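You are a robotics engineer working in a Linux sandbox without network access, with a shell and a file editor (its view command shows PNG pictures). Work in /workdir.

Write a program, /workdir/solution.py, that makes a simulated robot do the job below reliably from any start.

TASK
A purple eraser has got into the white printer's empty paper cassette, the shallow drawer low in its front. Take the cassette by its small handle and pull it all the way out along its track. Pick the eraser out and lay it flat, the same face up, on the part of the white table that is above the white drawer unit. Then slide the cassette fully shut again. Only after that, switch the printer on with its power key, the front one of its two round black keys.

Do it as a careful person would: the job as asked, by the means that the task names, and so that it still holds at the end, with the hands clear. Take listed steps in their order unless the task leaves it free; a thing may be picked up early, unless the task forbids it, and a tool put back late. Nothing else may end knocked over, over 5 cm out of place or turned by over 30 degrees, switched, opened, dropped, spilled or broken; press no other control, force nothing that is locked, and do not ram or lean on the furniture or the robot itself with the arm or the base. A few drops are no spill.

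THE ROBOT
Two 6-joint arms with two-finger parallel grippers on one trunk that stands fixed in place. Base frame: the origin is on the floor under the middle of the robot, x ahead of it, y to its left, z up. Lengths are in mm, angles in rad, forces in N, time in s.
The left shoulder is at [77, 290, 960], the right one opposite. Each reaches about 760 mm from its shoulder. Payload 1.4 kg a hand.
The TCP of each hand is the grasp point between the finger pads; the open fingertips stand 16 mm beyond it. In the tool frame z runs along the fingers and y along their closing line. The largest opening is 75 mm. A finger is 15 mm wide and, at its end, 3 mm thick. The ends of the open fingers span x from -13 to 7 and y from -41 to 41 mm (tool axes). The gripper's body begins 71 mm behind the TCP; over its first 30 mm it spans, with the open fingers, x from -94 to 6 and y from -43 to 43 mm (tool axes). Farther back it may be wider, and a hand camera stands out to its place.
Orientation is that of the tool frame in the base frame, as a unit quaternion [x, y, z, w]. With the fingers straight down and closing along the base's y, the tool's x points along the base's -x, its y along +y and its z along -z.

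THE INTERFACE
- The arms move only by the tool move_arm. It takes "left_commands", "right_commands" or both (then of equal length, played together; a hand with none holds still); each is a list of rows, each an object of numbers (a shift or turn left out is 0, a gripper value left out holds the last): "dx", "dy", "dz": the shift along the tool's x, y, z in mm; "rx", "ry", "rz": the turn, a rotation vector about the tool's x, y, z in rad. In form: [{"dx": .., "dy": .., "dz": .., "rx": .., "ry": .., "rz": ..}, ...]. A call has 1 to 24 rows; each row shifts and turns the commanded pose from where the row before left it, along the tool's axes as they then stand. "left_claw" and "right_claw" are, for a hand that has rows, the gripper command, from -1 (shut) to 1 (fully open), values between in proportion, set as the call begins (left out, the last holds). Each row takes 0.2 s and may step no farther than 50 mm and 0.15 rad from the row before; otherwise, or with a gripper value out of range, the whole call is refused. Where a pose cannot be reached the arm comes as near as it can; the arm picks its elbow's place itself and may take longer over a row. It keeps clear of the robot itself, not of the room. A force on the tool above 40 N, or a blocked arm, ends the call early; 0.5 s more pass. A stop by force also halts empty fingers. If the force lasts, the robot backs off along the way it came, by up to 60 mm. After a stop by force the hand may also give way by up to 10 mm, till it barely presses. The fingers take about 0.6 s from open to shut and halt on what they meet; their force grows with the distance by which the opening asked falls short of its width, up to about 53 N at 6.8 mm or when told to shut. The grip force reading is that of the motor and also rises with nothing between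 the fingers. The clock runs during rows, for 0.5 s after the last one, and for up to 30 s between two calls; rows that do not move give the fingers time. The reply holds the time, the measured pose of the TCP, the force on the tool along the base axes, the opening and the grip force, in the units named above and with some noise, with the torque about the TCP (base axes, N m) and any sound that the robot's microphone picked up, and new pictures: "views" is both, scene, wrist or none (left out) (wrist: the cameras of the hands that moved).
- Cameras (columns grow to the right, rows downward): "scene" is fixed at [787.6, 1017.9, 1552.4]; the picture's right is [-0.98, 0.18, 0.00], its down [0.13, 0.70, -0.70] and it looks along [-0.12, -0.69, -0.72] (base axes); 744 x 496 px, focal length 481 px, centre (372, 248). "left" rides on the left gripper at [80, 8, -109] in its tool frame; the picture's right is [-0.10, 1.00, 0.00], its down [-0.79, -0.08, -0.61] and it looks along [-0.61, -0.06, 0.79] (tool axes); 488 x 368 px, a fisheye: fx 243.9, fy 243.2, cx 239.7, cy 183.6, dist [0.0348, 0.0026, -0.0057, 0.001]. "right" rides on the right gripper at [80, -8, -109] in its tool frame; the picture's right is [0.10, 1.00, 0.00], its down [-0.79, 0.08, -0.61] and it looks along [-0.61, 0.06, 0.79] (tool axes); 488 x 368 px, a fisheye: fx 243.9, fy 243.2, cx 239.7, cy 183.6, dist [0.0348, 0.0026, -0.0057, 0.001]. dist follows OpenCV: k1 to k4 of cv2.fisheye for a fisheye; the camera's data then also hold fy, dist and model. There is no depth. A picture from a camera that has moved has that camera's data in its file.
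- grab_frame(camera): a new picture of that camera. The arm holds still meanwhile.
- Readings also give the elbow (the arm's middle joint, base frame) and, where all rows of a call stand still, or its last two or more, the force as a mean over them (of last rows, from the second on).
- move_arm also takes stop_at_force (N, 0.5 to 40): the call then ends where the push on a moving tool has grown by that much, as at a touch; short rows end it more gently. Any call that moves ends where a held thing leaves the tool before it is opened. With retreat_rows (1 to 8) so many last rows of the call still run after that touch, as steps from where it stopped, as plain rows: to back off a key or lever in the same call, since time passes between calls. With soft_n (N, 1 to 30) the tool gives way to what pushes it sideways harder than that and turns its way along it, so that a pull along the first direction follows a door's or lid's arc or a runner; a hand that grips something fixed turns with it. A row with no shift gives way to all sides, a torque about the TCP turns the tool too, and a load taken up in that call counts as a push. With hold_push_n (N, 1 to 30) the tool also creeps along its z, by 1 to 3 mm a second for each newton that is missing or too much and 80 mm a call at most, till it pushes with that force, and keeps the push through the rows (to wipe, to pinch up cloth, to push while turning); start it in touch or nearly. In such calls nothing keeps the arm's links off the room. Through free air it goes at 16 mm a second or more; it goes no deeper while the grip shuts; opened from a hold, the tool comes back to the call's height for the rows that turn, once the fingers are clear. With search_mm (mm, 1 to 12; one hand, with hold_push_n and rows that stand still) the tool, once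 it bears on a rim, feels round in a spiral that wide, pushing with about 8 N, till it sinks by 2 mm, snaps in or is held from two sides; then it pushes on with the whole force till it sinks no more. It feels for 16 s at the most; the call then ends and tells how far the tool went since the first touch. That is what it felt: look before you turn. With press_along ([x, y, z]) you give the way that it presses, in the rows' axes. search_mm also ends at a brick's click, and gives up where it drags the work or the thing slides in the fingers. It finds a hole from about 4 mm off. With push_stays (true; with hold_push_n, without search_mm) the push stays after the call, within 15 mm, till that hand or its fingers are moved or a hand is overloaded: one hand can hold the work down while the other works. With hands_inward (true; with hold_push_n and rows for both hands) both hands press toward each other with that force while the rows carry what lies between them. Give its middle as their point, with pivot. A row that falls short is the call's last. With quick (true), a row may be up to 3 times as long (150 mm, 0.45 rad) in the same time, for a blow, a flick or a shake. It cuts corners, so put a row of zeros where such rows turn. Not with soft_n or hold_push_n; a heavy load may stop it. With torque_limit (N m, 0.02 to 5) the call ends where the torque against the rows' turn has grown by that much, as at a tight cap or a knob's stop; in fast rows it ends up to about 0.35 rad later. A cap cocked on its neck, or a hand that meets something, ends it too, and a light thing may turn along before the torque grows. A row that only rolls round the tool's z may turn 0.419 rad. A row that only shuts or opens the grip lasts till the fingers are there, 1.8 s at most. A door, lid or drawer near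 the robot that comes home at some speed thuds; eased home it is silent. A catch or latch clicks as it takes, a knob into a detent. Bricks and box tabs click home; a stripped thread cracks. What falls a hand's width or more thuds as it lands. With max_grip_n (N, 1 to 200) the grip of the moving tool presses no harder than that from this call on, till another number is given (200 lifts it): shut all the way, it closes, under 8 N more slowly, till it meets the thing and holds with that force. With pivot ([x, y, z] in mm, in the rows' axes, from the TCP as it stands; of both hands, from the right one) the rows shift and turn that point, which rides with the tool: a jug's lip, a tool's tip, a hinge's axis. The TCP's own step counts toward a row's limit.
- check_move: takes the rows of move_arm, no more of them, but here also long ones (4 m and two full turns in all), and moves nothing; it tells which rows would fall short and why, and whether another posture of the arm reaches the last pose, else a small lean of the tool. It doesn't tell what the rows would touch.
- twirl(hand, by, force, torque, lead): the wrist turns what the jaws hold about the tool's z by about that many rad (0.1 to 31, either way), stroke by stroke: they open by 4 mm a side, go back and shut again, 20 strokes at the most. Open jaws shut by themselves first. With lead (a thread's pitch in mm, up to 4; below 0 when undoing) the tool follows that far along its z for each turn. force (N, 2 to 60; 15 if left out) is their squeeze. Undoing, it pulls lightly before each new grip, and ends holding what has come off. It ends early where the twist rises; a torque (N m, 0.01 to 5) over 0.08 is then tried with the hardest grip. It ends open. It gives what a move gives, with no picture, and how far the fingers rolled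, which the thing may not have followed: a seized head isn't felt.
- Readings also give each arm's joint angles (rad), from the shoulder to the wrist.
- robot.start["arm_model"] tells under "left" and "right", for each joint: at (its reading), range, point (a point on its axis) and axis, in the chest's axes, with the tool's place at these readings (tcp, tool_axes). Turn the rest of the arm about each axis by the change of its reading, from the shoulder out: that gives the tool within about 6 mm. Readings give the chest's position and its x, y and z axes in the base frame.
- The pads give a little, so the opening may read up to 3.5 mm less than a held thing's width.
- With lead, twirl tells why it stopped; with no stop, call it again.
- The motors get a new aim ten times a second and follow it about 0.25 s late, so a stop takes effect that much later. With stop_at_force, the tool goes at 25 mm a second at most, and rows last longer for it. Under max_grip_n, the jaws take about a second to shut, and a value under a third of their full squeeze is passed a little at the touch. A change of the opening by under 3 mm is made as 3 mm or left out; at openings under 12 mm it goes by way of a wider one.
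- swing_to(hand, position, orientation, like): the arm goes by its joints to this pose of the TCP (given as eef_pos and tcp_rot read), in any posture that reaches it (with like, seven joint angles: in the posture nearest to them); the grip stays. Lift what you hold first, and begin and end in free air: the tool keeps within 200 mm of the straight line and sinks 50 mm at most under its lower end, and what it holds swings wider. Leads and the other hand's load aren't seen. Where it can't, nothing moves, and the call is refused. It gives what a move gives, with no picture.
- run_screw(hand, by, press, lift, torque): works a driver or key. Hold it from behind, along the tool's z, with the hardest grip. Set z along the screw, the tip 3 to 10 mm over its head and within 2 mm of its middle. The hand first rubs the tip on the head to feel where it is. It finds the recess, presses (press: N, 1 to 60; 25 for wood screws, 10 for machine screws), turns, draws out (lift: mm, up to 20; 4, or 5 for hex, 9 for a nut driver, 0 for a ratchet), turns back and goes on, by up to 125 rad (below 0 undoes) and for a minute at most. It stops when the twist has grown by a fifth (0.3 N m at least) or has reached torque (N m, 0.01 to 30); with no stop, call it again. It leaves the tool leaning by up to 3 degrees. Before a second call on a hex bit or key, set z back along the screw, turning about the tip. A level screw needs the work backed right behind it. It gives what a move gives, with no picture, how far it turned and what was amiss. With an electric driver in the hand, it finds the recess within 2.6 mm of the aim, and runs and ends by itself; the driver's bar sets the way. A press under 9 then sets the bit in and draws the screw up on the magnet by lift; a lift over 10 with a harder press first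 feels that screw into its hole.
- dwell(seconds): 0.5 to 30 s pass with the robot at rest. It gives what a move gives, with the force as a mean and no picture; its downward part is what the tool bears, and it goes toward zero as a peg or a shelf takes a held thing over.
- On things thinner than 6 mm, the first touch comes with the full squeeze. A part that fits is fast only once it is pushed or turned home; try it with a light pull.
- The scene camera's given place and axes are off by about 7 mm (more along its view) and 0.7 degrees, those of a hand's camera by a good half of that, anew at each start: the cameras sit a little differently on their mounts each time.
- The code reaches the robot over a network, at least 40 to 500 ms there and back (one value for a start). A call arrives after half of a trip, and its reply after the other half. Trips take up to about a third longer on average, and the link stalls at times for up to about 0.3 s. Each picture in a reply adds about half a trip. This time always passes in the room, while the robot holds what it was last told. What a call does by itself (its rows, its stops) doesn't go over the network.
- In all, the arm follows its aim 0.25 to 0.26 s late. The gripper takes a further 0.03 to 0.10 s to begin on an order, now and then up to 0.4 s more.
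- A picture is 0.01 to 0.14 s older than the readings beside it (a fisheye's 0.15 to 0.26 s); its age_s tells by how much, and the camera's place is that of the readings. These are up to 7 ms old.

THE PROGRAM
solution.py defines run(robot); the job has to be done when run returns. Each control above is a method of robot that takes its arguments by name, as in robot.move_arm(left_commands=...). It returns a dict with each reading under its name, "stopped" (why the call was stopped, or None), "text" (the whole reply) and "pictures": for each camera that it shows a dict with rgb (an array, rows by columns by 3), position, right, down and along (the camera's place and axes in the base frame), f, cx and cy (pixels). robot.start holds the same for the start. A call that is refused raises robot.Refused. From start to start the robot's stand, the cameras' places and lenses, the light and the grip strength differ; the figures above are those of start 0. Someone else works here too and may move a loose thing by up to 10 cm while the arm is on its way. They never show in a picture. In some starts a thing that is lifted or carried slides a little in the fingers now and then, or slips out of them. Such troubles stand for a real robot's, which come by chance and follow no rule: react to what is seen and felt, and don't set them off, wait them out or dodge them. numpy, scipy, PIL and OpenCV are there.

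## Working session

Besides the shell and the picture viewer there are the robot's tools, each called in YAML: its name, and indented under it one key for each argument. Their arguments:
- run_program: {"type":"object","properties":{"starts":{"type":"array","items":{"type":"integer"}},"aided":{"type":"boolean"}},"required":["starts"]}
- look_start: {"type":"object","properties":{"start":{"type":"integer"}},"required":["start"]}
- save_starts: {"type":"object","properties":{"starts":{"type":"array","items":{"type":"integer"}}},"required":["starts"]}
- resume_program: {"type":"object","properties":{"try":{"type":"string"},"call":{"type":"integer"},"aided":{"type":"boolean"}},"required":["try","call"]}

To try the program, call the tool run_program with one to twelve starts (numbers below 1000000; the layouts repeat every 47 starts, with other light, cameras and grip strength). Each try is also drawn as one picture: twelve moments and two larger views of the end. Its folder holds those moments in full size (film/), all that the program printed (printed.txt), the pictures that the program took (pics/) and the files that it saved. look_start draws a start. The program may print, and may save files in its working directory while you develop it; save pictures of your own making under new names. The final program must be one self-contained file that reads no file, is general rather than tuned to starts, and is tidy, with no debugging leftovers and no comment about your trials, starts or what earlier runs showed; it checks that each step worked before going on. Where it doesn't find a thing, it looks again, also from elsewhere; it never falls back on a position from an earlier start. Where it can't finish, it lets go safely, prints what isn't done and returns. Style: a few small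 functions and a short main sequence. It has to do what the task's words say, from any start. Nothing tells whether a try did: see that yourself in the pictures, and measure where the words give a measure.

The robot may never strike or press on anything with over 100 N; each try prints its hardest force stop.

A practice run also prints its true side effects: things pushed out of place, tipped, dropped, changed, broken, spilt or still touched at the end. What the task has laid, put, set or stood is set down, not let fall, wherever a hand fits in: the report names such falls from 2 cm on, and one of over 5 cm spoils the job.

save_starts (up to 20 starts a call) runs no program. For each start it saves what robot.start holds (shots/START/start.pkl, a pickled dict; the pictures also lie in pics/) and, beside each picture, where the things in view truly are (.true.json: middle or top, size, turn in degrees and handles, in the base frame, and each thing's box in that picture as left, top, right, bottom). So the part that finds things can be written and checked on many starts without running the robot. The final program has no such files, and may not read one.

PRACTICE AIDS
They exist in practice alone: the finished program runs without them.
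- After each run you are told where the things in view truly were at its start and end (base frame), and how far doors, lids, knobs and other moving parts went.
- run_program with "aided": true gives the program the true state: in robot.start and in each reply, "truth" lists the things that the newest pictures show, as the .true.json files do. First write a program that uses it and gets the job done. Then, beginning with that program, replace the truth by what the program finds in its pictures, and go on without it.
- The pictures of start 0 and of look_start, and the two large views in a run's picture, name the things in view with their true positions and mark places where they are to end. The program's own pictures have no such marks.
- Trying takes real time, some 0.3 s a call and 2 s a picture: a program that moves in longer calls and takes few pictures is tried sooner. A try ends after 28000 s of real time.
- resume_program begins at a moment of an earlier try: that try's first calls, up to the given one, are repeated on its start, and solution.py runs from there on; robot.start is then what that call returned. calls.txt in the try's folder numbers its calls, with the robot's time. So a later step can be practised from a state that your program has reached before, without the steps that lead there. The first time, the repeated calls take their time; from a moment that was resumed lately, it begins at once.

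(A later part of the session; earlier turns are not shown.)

run_program:
  starts: [1]
  aided: true

```text
start 1: the program ran to its end; ended at 29 s after 32 calls; force stops 0; side effects: none; picture: runs/004_start1/film.png
truly, at the start (base frame, mm): printer paper cassette middle [700.0, -83.0, 770.0], slid to 0.0 (shut 0.0, open 125.0); white table top [700.0, 430.0, 757.0], turned -90.0 degrees; printer power key middle [674.0, 25.0, 817.0], slid to -0.0 (shut 0.0, open 2.0); hole punch lever middle [660.0, 212.0, 815.0], turned to -0.0 degrees (shut 0.0, open 16.0); roll end cap middle [532.0, -502.0, 908.0], turned -90.0 degrees; hole punch middle [670.0, 210.0, 776.0], turned -100.0 degrees; printer print key middle [714.0, 25.0, 831.0], slid to -0.0 (shut 0.0, open 2.0)
truly, at the end (base frame, mm): printer paper cassette middle [700.0, -83.0, 770.0], slid to 0.0 (shut 0.0, open 125.0); white table top [700.0, 430.0, 757.0], turned -90.0 degrees; hole punch lever middle [660.0, 212.0, 815.0], turned to -0.0 degrees (shut 0.0, open 16.0); hole punch middle [670.0, 210.0, 776.0], turned -100.0 degrees; roll end cap middle [532.0, -502.0, 908.0], turned -90.0 degrees; stapler arm middle [750.0, 398.0, 798.0], turned to -0.0 degrees (shut 0.0, open 9.0); stapler middle [750.0, 400.0, 773.0], turned -82.0 degrees; roll end cap middle [534.0, -554.0, 909.0], turned -90.0 degrees; transfer printer plug middle [908.0, 210.0, 920.0], turned -90.0 degrees; transfer printer cord middle [869.0, 166.0, 790.0]; roll end cap middle [531.0, -636.0, 917.0], turned -90.0 degrees
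truly, parts that move: printer paper cassette slides from 0 (shut) to 125 (open) mm: 0 at the start, 0 to 0 on the way, 0 at the end; printer power key slides from 0 (shut) to 2 (open) mm: -0 at the start, -0 to -0 on the way, -0 at the end; hole punch lever turns from 0 (shut) to 16 (open) degrees: -0 at the start, -0 to -0 on the way, -0 at the end; printer print key slides from 0 (shut) to 2 (open) mm: -0 at the start, -0 to -0 on the way, -0 at the end; printer lid turns from 0 (shut) to 85 (open) degrees: -0 at the start, -0 to -0 on the way, -0 at the end; swatch book cover turns from 0 (shut) to 180 (open) degrees: -0 at the start, -0 to -0 on the way, -0 at the end; stapler arm turns from 0 (shut) to 9 (open) degrees: -0 at the start, -0 to -0 on the way, -0 at the end; top white drawer unit drawer slides from 0 (shut) to 265 (open) mm: 0 at the start, 0 to 0 on the way, 0 at the end
left cmd [330. 300. 980.] err [ 0.1  0.6 -1.2] [0.7 0.2 0.3] None [-2.1, -1.5, -2.3] [0.005, 0.162, 0.0, 1.655, 1.328, 1.583, 0.01]
right cmd [416. -83. 976.] err [-17.4 -10.    1.4] [ 0.5 -0.5 -0.1] None [-6.1, -3.5, -3.5] [0.494, 0.677, 0.0, 0.927, 1.527, 1.567, 0.496]
right cmd [466. -83. 926.] err [-15.6  -6.1  -5.3] [ 0.5  0.6 -0.2] None [1.4, 1.3, 0.7] [0.49, 0.63, 0.0, 1.215, 1.072, 1.681, 0.483]
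right cmd [516. -83. 876.] err [-24.4  -7.5   9.9] [ 0.2 -3.7 -0.2] None [-7.0, -2.3, -0.7] [0.422, 1.133, 0.0, 0.454, 1.496, 1.595, 0.428]
right cmd [536. -83. 826.] err [-29.3  -8.3  25.9] [ 0.2 -3.9 -0.3] None [-3.5, -0.7, 0.8] [0.408, 1.26, 0.0, 0.333, 1.484, 1.595, 0.415]
right cmd [536. -83. 826.] err [-30.4 -10.1  17.2] [ 0.5 -2.  -0.2] None [7.4, 4.3, -1.1] [0.48, 0.637, 0.0, 1.583, 0.41, 1.813, 0.424]
right cmd [556. -83. 801.] err [-27.8  -8.5  28.1] [ 0.5 -3.5 -0.3] None [-1.6, -0.3, 0.3] [0.438, 0.845, 0.0, 1.237, 0.679, 1.737, 0.412]
right cmd [566. -83. 896.] err [-36.   -8.8 -11.8] [  0.3 -12.3  -0.2] None [-6.4, -1.9, -1.9] [0.408, 1.154, 0.0, 0.412, 1.377, 1.651, 0.405]
right cmd [566. -23. 926.] err [-35.8 -66.6 -40.3] [  0.3 -12.3  -0.1] None [-2.8, -1.1, 0.7] [0.414, 1.19, 0.0, 0.33, 1.422, 1.651, 0.407]
right cmd [556. -83. 876.] err [-30.1 -65.5 -52.3] [ -0.2 -10.7   0.5] None [5.1, 1.5, -1.0] [0.244, 0.836, 0.0, 1.265, 0.857, 1.618, 1.278]
right cmd [556. -83. 876.] err [-29.7 -65.5 -52.1] [  0.2 -10.9   0.5] None [7.8, 1.9, -0.6] [0.241, 0.752, 0.0, 1.435, 0.77, 1.613, 1.799]
right cmd [556. -83. 876.] err [-28.1 -65.4 -42.4] [  0.7 -11.9  -0.7] None [-12.9, -4.1, -1.6] [0.304, 0.949, 0.0, 1.004, 0.986, 1.621, 0.311]
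right cmd [556. -83. 876.] err [-30.  -67.3 -52.8] [  0.2 -10.9  -0.5] None [-1.8, -1.0, -1.1] [0.389, 0.942, 0.0, 1.073, 0.949, 1.639, -0.656]
taken
dict_keys(['stopped', 'text', 'taken', 'truth', 'pictures'])
right cmd [ 330. -200.  980.] err [-41.2 -65.1 -94.3] [  0.  -12.1   0.5] None [1.0, 1.8, -2.2] [0.147, -0.115, 0.0, 2.3, 0.749, 1.6, 0.134]
left cmd [416. 367. 976.] err [-0.2  0.5  2.8] [ 0.8 -0.2  0.2] None [-8.9, -2.4, -3.4] [-0.162, 0.532, 0.0, 1.152, 1.452, 1.583, -0.159]
left cmd [516. 367. 926.] err [-39.7   4.3  23.1] [ 0.6 -0.5  0. ] None [-8.5, -1.0, -3.4] [-0.152, 0.841, 0.0, 0.754, 1.536, 1.58, -0.152]
left cmd [516.  67. 926.] err [-39.7 140.1  23.9] [-0.3 -1.3 -0.3] None [2.8, 0.2, 1.6] [0.199, 0.848, 0.0, 0.737, 1.532, 1.569, 0.194]
```

```bash
cd /workdir; ls runs/004_start1 runs/004_start1/*/; cat runs/004_start1/calls.txt | cut -c1-200 | head -20; cat > sheet.py <<'E'
import sys,cv2,numpy as np,glob,os
def sheet(files,out,cols=4,scale=1.0,rot=True):
    ims=[]
    for f in files:
        im=cv2.imread(f)
        if rot and 'scene' not in f: im=im[::-1,::-1].copy()
        im=cv2.resize(im,(int(488*scale),int(368*scale)),interpolation=cv2.INTER_CUBIC)
        cv2.putText(im,'/'.join(f.split('/')[-3::2]),(5,15),0,0.45,(0,255,255),1)
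        ims.append(im)
    while len(ims)%cols: ims.append(np.zeros_like(ims[0]))
    cv2.imwrite(out,np.vstack([np.hstack(ims[i:i+cols]) for i in range(0,len(ims),cols)]))
if __name__=='__main__':
    sheet(sys.argv[4:],sys.argv[1],int(sys.argv[2]),float(sys.argv[3]))
E
python3 sheet.py pics/a.png 4 1 $(ls runs/004_start1/pics/*.png | grep -v 000_)
```

```text
runs/004_start1:
calls.txt
film
film.png
log.pkl
pics
printed.txt
solution.py

runs/004_start1/film/:
00_0s.png
01_0s.png
02_6s.png
03_6s.png
04_12s.png
05_12s.png
06_19s.png
07_19s.png
08_24s.png
09_24s.png
10_29s.png
11_29s.png

runs/004_start1/pics/:
000_left.json
000_left.png
000_right.json
000_right.png
000_scene.json
000_scene.png
003_right.json
003_right.png
005_right.json
005_right.png
008_right.json
008_right.png
010_right.json
010_right.png
012_right.json
012_right.png
014_right.json
014_right.png
016_right.json
016_right.png
019_right.json
019_right.png
021_right.json
021_right.png
023_right.json
023_right.png
026_right.json
026_right.png
028_right.json
028_right.png
032_left.json
032_left.png
034_left.json
034_left.png
036_left.json
036_left.png
1 1.8 s move_arm
2 3.3 s move_arm
3 3.4 s grab_frame
4 4.6 s move_arm
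5 4.6 s grab_frame
6 5.8 s move_arm
7 5.8 s grab_frame
8 6.8 s move_arm
9 6.9 s grab_frame
10 8.4 s move_arm
11 8.5 s grab_frame
12 9.5 s move_arm
13 9.5 s grab_frame
14 10.7 s move_arm
15 10.8 s grab_frame
16 11.6 s move_arm
17 11.6 s grab_frame
18 14.0 s move_arm
19 14.0 s grab_frame
20 15.6 s move_arm
```

View /workdir/pics/a.png

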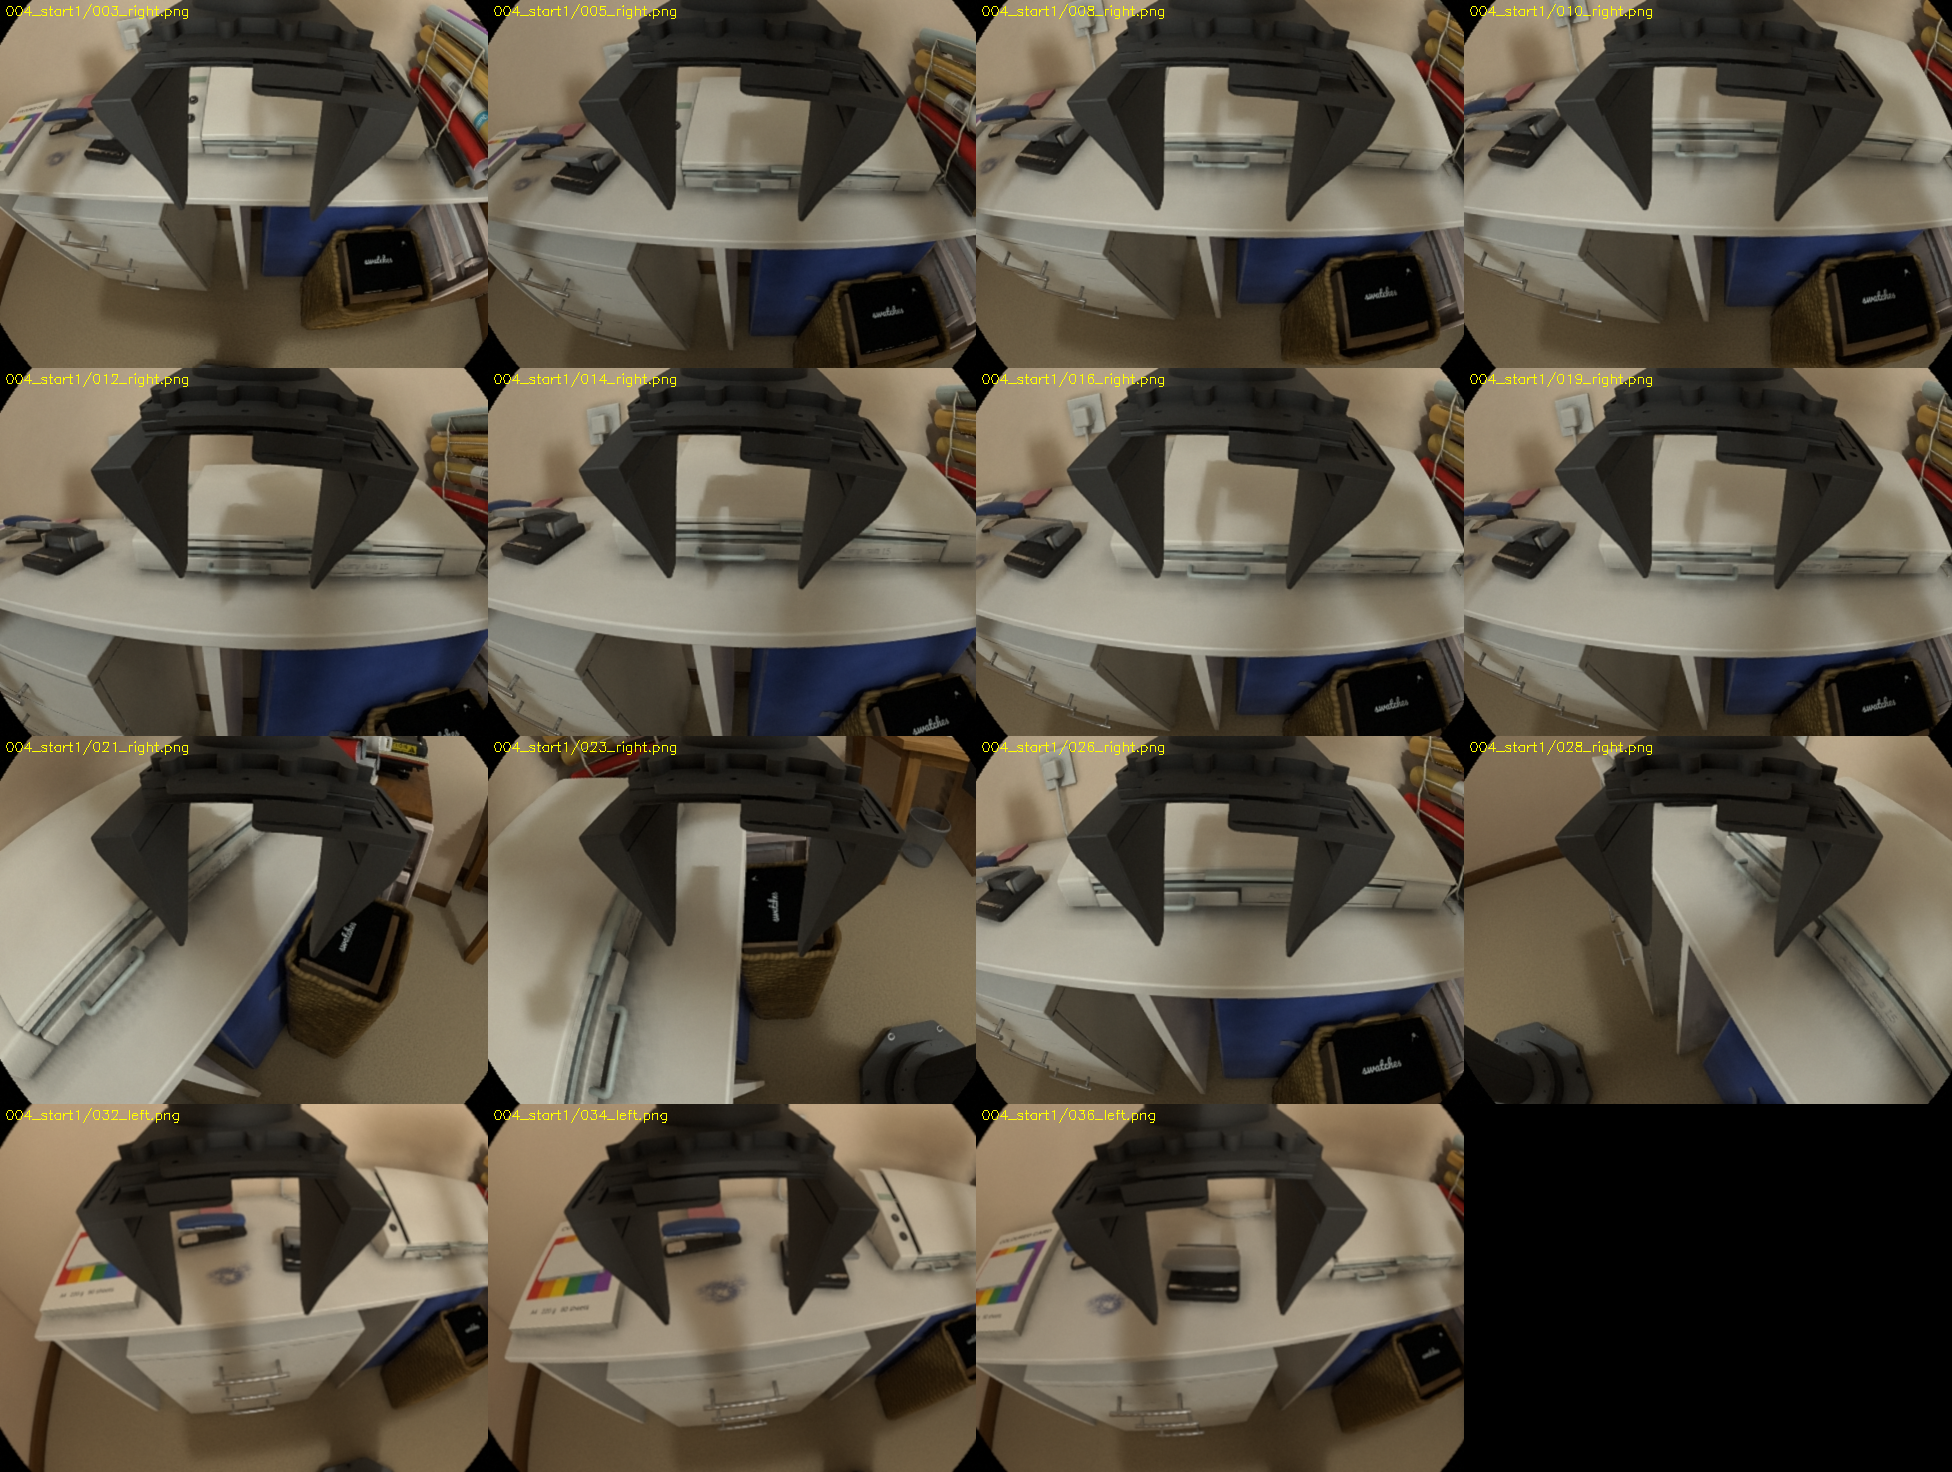

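```bash
cd /workdir; cat > kin.py <<'E'
import numpy as np, pickle
from scipy.spatial.transform import Rotation as Rot
from scipy.optimize import least_squares
DOWN = np.diag([-1.,1,-1])
def ori(pitch=0, yaw=0, roll=0):
    return Rot.from_euler('z',yaw,degrees=True).as_matrix() @ Rot.from_euler('y',-pitch,degrees=True).as_matrix() @ DOWN @ Rot.from_euler('z',roll,degrees=True).as_matrix()
class Kin:
    def __init__(s,start,side):
        m=start['arm_model'][side]; k=[0,1,3,4,5,6]
        s.at=np.array(m['at'])[k]; s.rng=np.array(m['range'])[k]; s.pt=np.array(m['point'])[k]+[0,0,960]; s.ax=np.array(m['axis'])[k]
        s.ax/=np.linalg.norm(s.ax,axis=1)[:,None]
        s.tcp=np.array(m['tcp'])+[0,0,960]; s.R=Rot.from_matrix(np.array(m['tool_axes']).T).as_matrix()
    def fk(s,q,all=False):
        R=np.eye(3);t=np.zeros(3);P=[];A=[]
        Q=Rot.from_rotvec(s.ax*(q-s.at)[:,None]).as_matrix()
        for i in range(6):
            P.append(R@s.pt[i]+t);A.append(R@s.ax[i])
            t=t+R@(s.pt[i]-Q[i]@s.pt[i]); R=R@Q[i]
        if all: return R@s.tcp+t,R@s.R,np.array(P),np.array(A)
        return R@s.tcp+t,R@s.R
    def ik(s,p,R,q0=None):
        def f(q):
            a,A=s.fk(q); return np.r_[a-p,200*Rot.from_matrix(A@R.T).as_rotvec()]
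        r=least_squares(f,s.at if q0 is None else q0,bounds=s.rng.T)
        return r.x,np.linalg.norm(r.fun)
E
python3 - <<'E'
import sys; sys.path.insert(0,'/workdir')
from kin import *
np.set_printoptions(precision=2,suppress=True,linewidth=150)
st=pickle.load(open('/workdir/shots/1/start.pkl','rb'))
K={s:Kin(st,s) for s in ['left','right']}
print(K['right'].fk(np.array([0.241, 0.752, 1.435, 0.77, 1.613, 1.799])))
print(K['right'].fk(np.array([0,0,np.pi/2,np.pi/2,np.pi/2,0]),True))
for side,p in [('right',[666,-83,776]),('right',[566,-133,776]),('right',[441,-133,776]),('right',[620,-83,770]),('right',[724,25,819]),('left',[724,-25,819]),('left',[620,-133,770]),('left',[666,-133,776]),('left',[660,400,770]),('right',[660,300,770])]:
    print(side,p)
    for pitch in [0,10,20,30,40,50,60,75,90]:
        q,e=K[side].ik(np.array(p,float),ori(pitch))
        yaw=np.degrees(np.arctan2(p[1]-(300 if side=='left' else -300),p[0]-60))
        q2,e2=K[side].ik(np.array(p,float),ori(pitch,yaw))
        print('   ',pitch,q,round(e,1),'| radial',round(yaw),q2,round(e2,1))
E
```

```text
(array([ 526.41, -148.38,  824.07]), array([[-0.01,  0.98,  0.19],
       [ 1.  ,  0.01,  0.  ],
       [ 0.  ,  0.19, -0.98]]))
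(array([ 280.98, -300.05, 1043.69]), array([[-1., -0., -0.],
       [-0.,  1., -0.],
       [ 0., -0., -1.]]), array([[  60.  , -300.  ,  919.1 ],
       [  79.99, -299.93,  960.  ],
       [  79.97, -300.01, 1224.04],
       [ 325.05, -299.97, 1284.05],
       [ 364.51, -300.01, 1210.04],
       [ 325.02, -299.95, 1174.75]]), array([[ 0.,  0.,  1.],
       [-0.,  1.,  0.],
       [-0.,  1., -0.],
       [-0.,  1., -0.],
       [-1., -0., -0.],
       [-0., -0., -1.]]))
right [666, -83, 776]
    0 [0.32 1.48 0.24 1.05 1.57 0.34] 96.4 | radial 20 [ 0.34  1.47  0.24  1.05  1.57 -0.  ] 97.9
    10 [0.34 1.48 0.24 0.99 1.63 0.33] 70.9 | radial 20 [ 0.34  1.48  0.24  0.98  1.57 -0.  ] 71.0
    20 [0.35 1.48 0.24 0.91 1.69 0.32] 45.7 | radial 20 [ 0.34  1.49  0.24  0.9   1.57 -0.  ] 44.3
    30 [0.37 1.49 0.24 0.83 1.75 0.31] 20.8 | radial 20 [0.34 1.49 0.24 0.82 1.57 0.  ] 17.7
    40 [0.39 1.37 0.53 0.58 1.82 0.3 ] 0.0 | radial 20 [0.34 1.3  0.68 0.46 1.57 0.  ] 0.0
    50 [0.4  1.17 1.03 0.11 1.88 0.27] 0.0 | radial 20 [0.34 1.14 1.11 0.02 1.57 0.  ] 0.0
    60 [ 0.42  1.12  1.28 -0.26  1.93  0.22] 0.0 | radial 20 [ 0.34  1.09  1.35 -0.35  1.57  0.  ] 0.0
    75 [ 0.44  1.16  1.47 -0.77  2.    0.12] 0.0 | radial 20 [ 0.34  1.13  1.54 -0.84  1.57 -0.  ] 0.0
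    90 [ 0.46  1.31  1.48 -1.22  2.03 -0.  ] 0.0 | radial 20 [ 0.34  1.28  1.56 -1.27  1.57 -0.  ] 0.0
right [566, -133, 776]
    0 [0.29 1.46 0.24 1.34 1.57 0.3 ] 26.6 | radial 18 [0.32 1.46 0.24 1.34 1.57 0.  ] 27.9
    10 [0.31 1.45 0.24 1.28 1.62 0.31] 1.0 | radial 18 [0.32 1.45 0.24 1.27 1.57 0.  ] 1.1
    20 [0.33 1.07 1.02 0.72 1.68 0.31] 0.0 | radial 18 [0.32 1.06 1.04 0.69 1.57 0.  ] 0.0
    30 [0.35 0.92 1.36 0.37 1.74 0.3 ] 0.0 | radial 18 [0.32 0.9  1.39 0.32 1.57 0.  ] 0.0
    40 [0.37 0.83 1.61 0.04 1.8  0.29] 0.0 | radial 18 [ 0.32  0.81  1.65 -0.02  1.57  0.  ] 0.0
    50 [ 0.39  0.79  1.81 -0.29  1.87  0.26] 0.0 | radial 18 [ 0.32  0.78  1.85 -0.36  1.57  0.  ] 0.0
    60 [ 0.41  0.81  1.96 -0.63  1.92  0.21] 0.0 | radial 18 [ 0.32  0.79  2.01 -0.71  1.57  0.  ] 0.0
    75 [ 0.44  0.93  2.08 -1.15  1.99  0.12] 0.0 | radial 18 [ 0.32  0.92  2.13 -1.22  1.57 -0.  ] 0.0
    90 [ 0.46  1.1   2.06 -1.54  2.04  0.02] 10.4 | radial 18 [ 0.32  1.07  2.11 -1.54  1.57 -0.  ] 15.8
right [441, -133, 776]
    0 [0.37 0.91 1.34 0.9  1.57 0.37] 0.0 | radial 24 [0.41 0.92 1.31 0.91 1.57 0.  ] 0.0
    10 [0.4  0.76 1.6  0.62 1.64 0.39] 0.0 | radial 24 [0.41 0.76 1.6  0.61 1.57 0.  ] 0.0
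    20 [0.43 0.64 1.82 0.36 1.71 0.41] 0.0 | radial 24 [0.41 0.63 1.84 0.32 1.57 0.  ] 0.0
    30 [0.46 0.56 2.02 0.08 1.8  0.41] 0.0 | radial 24 [0.41 0.54 2.06 0.01 1.57 0.  ] 0.0
    40 [ 0.5   0.52  2.2  -0.21  1.88  0.39] 0.0 | radial 24 [ 0.41  0.5   2.25 -0.31  1.57  0.  ] 0.0
    50 [ 0.53  0.52  2.35 -0.53  1.97  0.36] 0.0 | radial 24 [ 0.41  0.51  2.41 -0.65  1.57  0.  ] 0.0
    60 [ 0.57  0.59  2.47 -0.89  2.06  0.31] 0.0 | radial 24 [ 0.41  0.59  2.54 -1.04  1.57  0.  ] 0.0
    75 [ 0.62  0.84  2.55 -1.49  2.17  0.18] 0.0 | radial 24 [ 0.41  0.8   2.61 -1.54  1.57  0.  ] 8.8
    90 [ 0.68  0.87  2.49 -1.54  2.3   0.15] 42.5 | radial 24 [ 0.41  0.78  2.58 -1.54  1.57  0.  ] 55.9
right [620, -83, 770]
    0 [0.34 1.48 0.24 1.16 1.57 0.36] 68.6 | radial 21 [ 0.37  1.48  0.24  1.15  1.57 -0.  ] 70.4
    10 [0.36 1.48 0.24 1.09 1.63 0.36] 43.3 | radial 21 [0.37 1.48 0.24 1.08 1.57 0.  ] 43.4
    20 [0.38 1.48 0.24 1.03 1.7  0.35] 18.1 | radial 21 [0.37 1.48 0.24 1.01 1.57 0.  ] 16.4
    30 [0.4  1.29 0.65 0.72 1.77 0.35] 0.0 | radial 21 [0.37 1.25 0.74 0.63 1.57 0.  ] 0.0
    40 [0.42 1.1  1.11 0.29 1.84 0.33] 0.0 | radial 21 [0.37 1.06 1.18 0.2  1.57 0.  ] 0.0
    50 [ 0.44  1.01  1.38 -0.07  1.9   0.29] 0.0 | radial 21 [ 0.37  0.99  1.45 -0.17  1.57  0.  ] 0.0
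    60 [ 0.46  1.    1.56 -0.42  1.97  0.24] 0.0 | radial 21 [ 0.37  0.97  1.64 -0.51  1.57  0.  ] 0.0
    75 [ 0.49  1.07  1.71 -0.92  2.04  0.14] 0.0 | radial 21 [ 0.37  1.05  1.79 -1.01  1.57 -0.  ] 0.0
    90 [ 0.5   1.25  1.7  -1.38  2.07 -0.  ] 0.0 | radial 21 [ 0.37  1.23  1.78 -1.44  1.57 -0.  ] 0.0
right [724, 25, 819]
    0 [0.43 1.44 0.24 0.86 1.58 0.48] 159.3 | radial 26 [ 0.46  1.44  0.24  0.85  1.57 -0.  ] 162.0
    10 [0.45 1.45 0.24 0.79 1.65 0.44] 135.5 | radial 26 [ 0.46  1.45  0.24  0.77  1.57 -0.  ] 135.7
    20 [0.46 1.46 0.24 0.71 1.72 0.41] 112.0 | radial 26 [ 0.46  1.46  0.24  0.69  1.57 -0.  ] 109.7
    30 [0.48 1.48 0.24 0.62 1.79 0.38] 89.0 | radial 26 [ 0.46  1.48  0.24  0.6   1.57 -0.  ] 84.2
    40 [0.5  1.5  0.24 0.53 1.86 0.35] 66.7 | radial 26 [ 0.46  1.5   0.24  0.5   1.57 -0.  ] 59.4
    50 [0.52 1.52 0.24 0.41 1.93 0.31] 45.5 | radial 26 [ 0.46  1.52  0.24  0.39  1.57 -0.  ] 35.7
    60 [0.54 1.56 0.24 0.28 2.   0.26] 26.0 | radial 26 [ 0.46  1.55  0.24  0.26  1.57 -0.  ] 13.4
    75 [ 0.56  1.64  0.24 -0.    2.11  0.16] 2.5 | radial 26 [ 0.46  1.4   0.75 -0.31  1.57 -0.  ] 0.0
    90 [ 0.58  1.6   0.56 -0.6   2.15 -0.  ] 0.0 | radial 26 [ 0.46  1.45  0.9  -0.78  1.57 -0.  ] 0.0
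left [724, -25, 819]
    0 [0.43 1.44 0.24 0.86 1.58 0.48] 159.3 | radial -26 [0.46 1.44 0.24 0.85 1.57 0.  ] 162.1
    10 [0.45 1.45 0.24 0.79 1.65 0.44] 135.5 | radial -26 [0.46 1.45 0.24 0.77 1.57 0.  ] 135.7
    20 [0.46 1.46 0.24 0.71 1.72 0.41] 112.0 | radial -26 [0.46 1.46 0.24 0.69 1.57 0.  ] 109.7
    30 [0.48 1.48 0.24 0.62 1.79 0.38] 89.0 | radial -26 [0.46 1.48 0.24 0.6  1.57 0.  ] 84.3
    40 [0.5  1.5  0.24 0.53 1.86 0.35] 66.7 | radial -26 [0.46 1.5  0.24 0.5  1.57 0.  ] 59.5
    50 [0.52 1.52 0.24 0.41 1.93 0.31] 45.5 | radial -26 [0.46 1.52 0.24 0.39 1.57 0.  ] 35.7
    60 [0.53 1.56 0.24 0.28 2.   0.26] 26.0 | radial -26 [0.46 1.55 0.24 0.26 1.57 0.  ] 13.4
    75 [ 0.56  1.64  0.24 -0.01  2.11  0.16] 2.4 | radial -26 [ 0.46  1.4   0.75 -0.31  1.57  0.  ] 0.0
    90 [ 0.58  1.6   0.56 -0.6   2.15 -0.  ] 0.0 | radial -26 [ 0.46  1.45  0.9  -0.78  1.57  0.  ] 0.0
left [620, -133, 770]
    0 [0.62 1.51 0.24 0.89 1.58 0.67] 133.1 | radial -38 [0.66 1.51 0.24 0.87 1.57 0.  ] 138.6
    10 [0.65 1.51 0.24 0.83 1.68 0.64] 111.8 | radial -38 [0.66 1.51 0.24 0.79 1.57 0.  ] 112.2
    20 [0.67 1.52 0.24 0.76 1.78 0.61] 90.9 | radial -38 [0.66 1.53 0.24 0.71 1.57 0.  ] 86.1
    30 [0.7  1.54 0.24 0.68 1.88 0.57] 70.6 | radial -38 [0.66 1.54 0.24 0.62 1.57 0.  ] 60.5
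    40 [0.72 1.56 0.24 0.58 1.98 0.54] 51.1 | radial -38 [0.66 1.56 0.24 0.52 1.57 0.  ] 35.6
    50 [0.75 1.59 0.24 0.47 2.09 0.49] 32.8 | radial -38 [0.66 1.59 0.24 0.4  1.57 0.  ] 11.6
    60 [0.78 1.63 0.24 0.32 2.2  0.43] 16.3 | radial -38 [ 0.66  1.41  0.7  -0.02  1.57  0.  ] 0.0
    75 [ 0.81  1.62  0.44 -0.12  2.35  0.27] 0.0 | radial -38 [ 0.66  1.36  1.05 -0.57  1.57  0.  ] 0.0
    90 [ 0.83  1.74  0.49 -0.66  2.4  -0.  ] 0.0 | radial -38 [ 0.66  1.47  1.09 -0.99  1.57  0.  ] 0.0
left [666, -133, 776]
    0 [0.59 1.51 0.24 0.8  1.59 0.65] 158.1 | radial -36 [0.62 1.51 0.24 0.78 1.57 0.  ] 163.0
    10 [0.61 1.52 0.24 0.73 1.68 0.6 ] 136.6 | radial -36 [0.62 1.52 0.24 0.7  1.57 0.  ] 136.9
    20 [0.63 1.53 0.24 0.66 1.77 0.56] 115.5 | radial -36 [0.62 1.53 0.24 0.61 1.57 0.  ] 111.4
    30 [0.65 1.55 0.24 0.57 1.86 0.52] 95.0 | radial -36 [0.62 1.55 0.24 0.52 1.57 0.  ] 86.4
    40 [0.68 1.57 0.24 0.47 1.95 0.48] 75.4 | radial -36 [0.62 1.57 0.24 0.42 1.57 0.  ] 62.4
    50 [0.7  1.6  0.24 0.35 2.04 0.42] 57.2 | radial -36 [0.62 1.6  0.24 0.3  1.57 0.  ] 39.6
    60 [0.72 1.64 0.24 0.21 2.13 0.36] 41.1 | radial -36 [0.62 1.64 0.24 0.16 1.57 0.  ] 18.7
    75 [ 0.75  1.72  0.24 -0.09  2.24  0.22] 23.8 | radial -36 [ 0.62  1.58  0.55 -0.29  1.57  0.  ] 0.0
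    90 [ 0.77  1.83  0.24 -0.48  2.29  0.03] 21.6 | radial -36 [ 0.62  1.64  0.67 -0.74  1.57  0.  ] 0.0
left [660, 400, 770]
    0 [-0.15  1.48  0.24  1.13  1.57 -0.16] 74.9 | radial 9 [-0.17  1.48  0.24  1.13  1.57  0.  ] 75.2
    10 [-0.16  1.48  0.24  1.06  1.54 -0.16] 48.2 | radial 9 [-0.17  1.48  0.24  1.06  1.57  0.  ] 48.2
    20 [-0.17  1.48  0.24  0.99  1.51 -0.16] 21.7 | radial 9 [-0.17  1.48  0.24  0.99  1.57  0.  ] 21.3
    30 [-0.18  1.33  0.58  0.72  1.48 -0.15] 0.0 | radial 9 [-0.17  1.31  0.6   0.7   1.57  0.  ] 0.0
    40 [-0.19  1.1   1.1   0.25  1.45 -0.14] 0.0 | radial 9 [-0.17  1.1   1.11  0.23  1.57  0.  ] 0.0
    50 [-0.2   1.02  1.38 -0.12  1.42 -0.13] 0.0 | radial 9 [-0.17  1.01  1.4  -0.14  1.57  0.  ] 0.0
    60 [-0.21  1.    1.57 -0.47  1.39 -0.1 ] 0.0 | radial 9 [-0.17  0.99  1.59 -0.49  1.57  0.  ] 0.0
    75 [-0.22  1.07  1.73 -0.96  1.36 -0.06] 0.0 | radial 9 [-0.17  1.07  1.74 -0.98  1.57  0.  ] 0.0
    90 [-0.23  1.24  1.73 -1.4   1.34  0.  ] 0.0 | radial 9 [-0.17  1.24  1.74 -1.41  1.57  0.  ] 0.0
right [660, 300, 770]
    0 [0.75 1.57 0.24 0.55 1.61 0.84] 226.5 | radial 45 [ 0.79  1.56  0.24  0.52  1.57 -0.  ] 233.7
    10 [0.78 1.58 0.24 0.49 1.71 0.77] 209.0 | radial 45 [ 0.79  1.58  0.24  0.44  1.57 -0.  ] 209.6
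    20 [0.8  1.59 0.24 0.42 1.8  0.69] 192.0 | radial 45 [ 0.79  1.59  0.24  0.35  1.57 -0.  ] 186.4
    30 [0.82 1.61 0.24 0.33 1.89 0.62] 175.8 | radial 45 [ 0.79  1.61  0.24  0.26  1.57 -0.  ] 164.3
    40 [0.83 1.63 0.24 0.24 1.97 0.55] 160.9 | radial 45 [ 0.79  1.64  0.24  0.16  1.57 -0.  ] 143.9
    50 [0.85 1.65 0.24 0.13 2.04 0.47] 147.7 | radial 45 [ 0.79  1.66  0.24  0.06  1.57 -0.  ] 125.5
    60 [0.87 1.68 0.24 0.01 2.11 0.39] 136.9 | radial 45 [ 0.79  1.69  0.24 -0.06  1.57 -0.  ] 109.9
    75 [ 0.89  1.73  0.24 -0.19  2.18  0.25] 126.8 | radial 45 [ 0.79  1.75  0.24 -0.25  1.57 -0.  ] 93.8
    90 [ 0.9   1.79  0.24 -0.41  2.21  0.11] 126.0 | radial 45 [ 0.79  1.81  0.24 -0.46  1.57 -0.  ] 89.5
```

```bash
cd /workdir; python3 - <<'E'
import cv2,numpy as np,pickle,json
ims=[]
for f,b in [('runs/004_start1/pics/023_right.png',(20,130,220,368)),('runs/004_start1/pics/021_right.png',(0,130,200,368))]:
    im=cv2.imread(f)[::-1,::-1][b[1]:b[3],b[0]:b[2]]
    ims.append(cv2.resize(im,None,fx=4,fy=4,interpolation=cv2.INTER_CUBIC))
cv2.imwrite('pics/a.png',np.hstack(ims))
ims=[]
for s in [1,7,11,15,27,31,36,37,18]:
    d=pickle.load(open(f'shots/{s}/start.pkl','rb'));p=d['pictures']['scene']
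    T={t['name']:t for t in json.load(open(f'shots/{s}/pics/000_scene.true.json'))['things']}
    H=np.array(T['printer paper cassette']['handles'][0])+[60,0,20]-p['position']
    u=p['cx']+p['f']*(H@p['right'])/(H@p['along']);v=p['cy']+p['f']*(H@p['down'])/(H@p['along'])
    c=cv2.getRectSubPix(p['rgb'][...,::-1].copy(),(200,160),(u,v))
    ims.append(cv2.resize(c,None,fx=3,fy=3,interpolation=cv2.INTER_CUBIC))
cv2.imwrite('pics/b.png',np.vstack([np.hstack(ims[i:i+3]) for i in (0,3,6)]))
for s in range(40):
    for t in json.load(open(f'shots/{s}/pics/000_scene.true.json'))['things']:
        if t['name'] in('printer lid','transfer printer'): print(s,t)
E
```

```text
2 {'name': 'printer lid', 'centre': [684.0, -270.0, 842.0], 'handles': [[576.0, -230.0, 805.0]], 'moves': 'turns', 'axis': [0.0, 1.0, 0.0], 'pivot': [790.0, -250.0, 877.0], 'now': -0.0, 'shut_open': [0.0, 85.0], 'box': [255, 68, 347, 161]}
2 {'name': 'transfer printer', 'centre': [695.0, -244.0, 813.0], 'size': [488.0, 219.0, 112.0], 'yaw': -90.0, 'tilt': 0, 'foot_top_z': [757.0, 869.0], 'box': [248, 73, 345, 186]}
7 {'name': 'printer lid', 'centre': [684.0, -270.0, 842.0], 'handles': [[576.0, -230.0, 805.0]], 'moves': 'turns', 'axis': [0.0, 1.0, 0.0], 'pivot': [790.0, -250.0, 877.0], 'now': -0.0, 'shut_open': [0.0, 85.0], 'box': [436, 378, 703, 496]}
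7 {'name': 'transfer printer', 'centre': [695.0, -244.0, 813.0], 'size': [488.0, 219.0, 112.0], 'yaw': -90.0, 'tilt': 0, 'foot_top_z': [757.0, 869.0], 'box': [491, 349, 711, 496]}
9 {'name': 'printer lid', 'centre': [734.0, -270.0, 842.0], 'handles': [[626.0, -230.0, 805.0]], 'moves': 'turns', 'axis': [0.0, 1.0, 0.0], 'pivot': [840.0, -250.0, 877.0], 'now': -0.0, 'shut_open': [0.0, 85.0], 'box': [252, 72, 344, 166]}
12 {'name': 'printer lid', 'centre': [684.0, -270.0, 842.0], 'handles': [[576.0, -230.0, 805.0]], 'moves': 'turns', 'axis': [0.0, 1.0, 0.0], 'pivot': [790.0, -250.0, 877.0], 'now': -0.0, 'shut_open': [0.0, 85.0], 'box': [259, 84, 356, 177]}
17 {'name': 'printer lid', 'centre': [684.0, -270.0, 842.0], 'handles': [[576.0, -230.0, 805.0]], 'moves': 'turns', 'axis': [0.0, 1.0, 0.0], 'pivot': [790.0, -250.0, 877.0], 'now': -0.0, 'shut_open': [0.0, 85.0], 'box': [253, 76, 344, 167]}
21 {'name': 'printer lid', 'centre': [734.0, -220.0, 842.0], 'handles': [[626.0, -180.0, 805.0]], 'moves': 'turns', 'axis': [0.0, 1.0, 0.0], 'pivot': [840.0, -200.0, 877.0], 'now': -0.0, 'shut_open': [0.0, 85.0], 'box': [301, 71, 449, 179]}
22 {'name': 'printer lid', 'centre': [684.0, -270.0, 842.0], 'handles': [[576.0, -230.0, 805.0]], 'moves': 'turns', 'axis': [0.0, 1.0, 0.0], 'pivot': [790.0, -250.0, 877.0], 'now': -0.0, 'shut_open': [0.0, 85.0], 'box': [248, 60, 339, 171]}
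26 {'name': 'printer lid', 'centre': [734.0, -220.0, 842.0], 'handles': [[626.0, -180.0, 805.0]], 'moves': 'turns', 'axis': [0.0, 1.0, 0.0], 'pivot': [840.0, -200.0, 877.0], 'now': -0.0, 'shut_open': [0.0, 85.0], 'box': [260, 82, 379, 171]}
27 {'name': 'printer lid', 'centre': [684.0, -270.0, 842.0], 'handles': [[576.0, -230.0, 805.0]], 'moves': 'turns', 'axis': [0.0, 1.0, 0.0], 'pivot': [790.0, -250.0, 877.0], 'now': -0.0, 'shut_open': [0.0, 85.0], 'box': [443, 308, 649, 496]}
35 {'name': 'printer lid', 'centre': [684.0, -270.0, 842.0], 'handles': [[576.0, -230.0, 805.0]], 'moves': 'turns', 'axis': [0.0, 1.0, 0.0], 'pivot': [790.0, -250.0, 877.0], 'now': -0.0, 'shut_open': [0.0, 85.0], 'box': [257, 76, 348, 168]}
35 {'name': 'transfer printer', 'centre': [695.0, -244.0, 813.0], 'size': [488.0, 219.0, 112.0], 'yaw': -90.0, 'tilt': 0, 'foot_top_z': [757.0, 869.0], 'box': [254, 80, 350, 204]}
37 {'name': 'printer lid', 'centre': [734.0, -270.0, 842.0], 'handles': [[626.0, -230.0, 805.0]], 'moves': 'turns', 'axis': [0.0, 1.0, 0.0], 'pivot': [840.0, -250.0, 877.0], 'now': -0.0, 'shut_open': [0.0, 85.0], 'box': [339, 60, 506, 182]}
```

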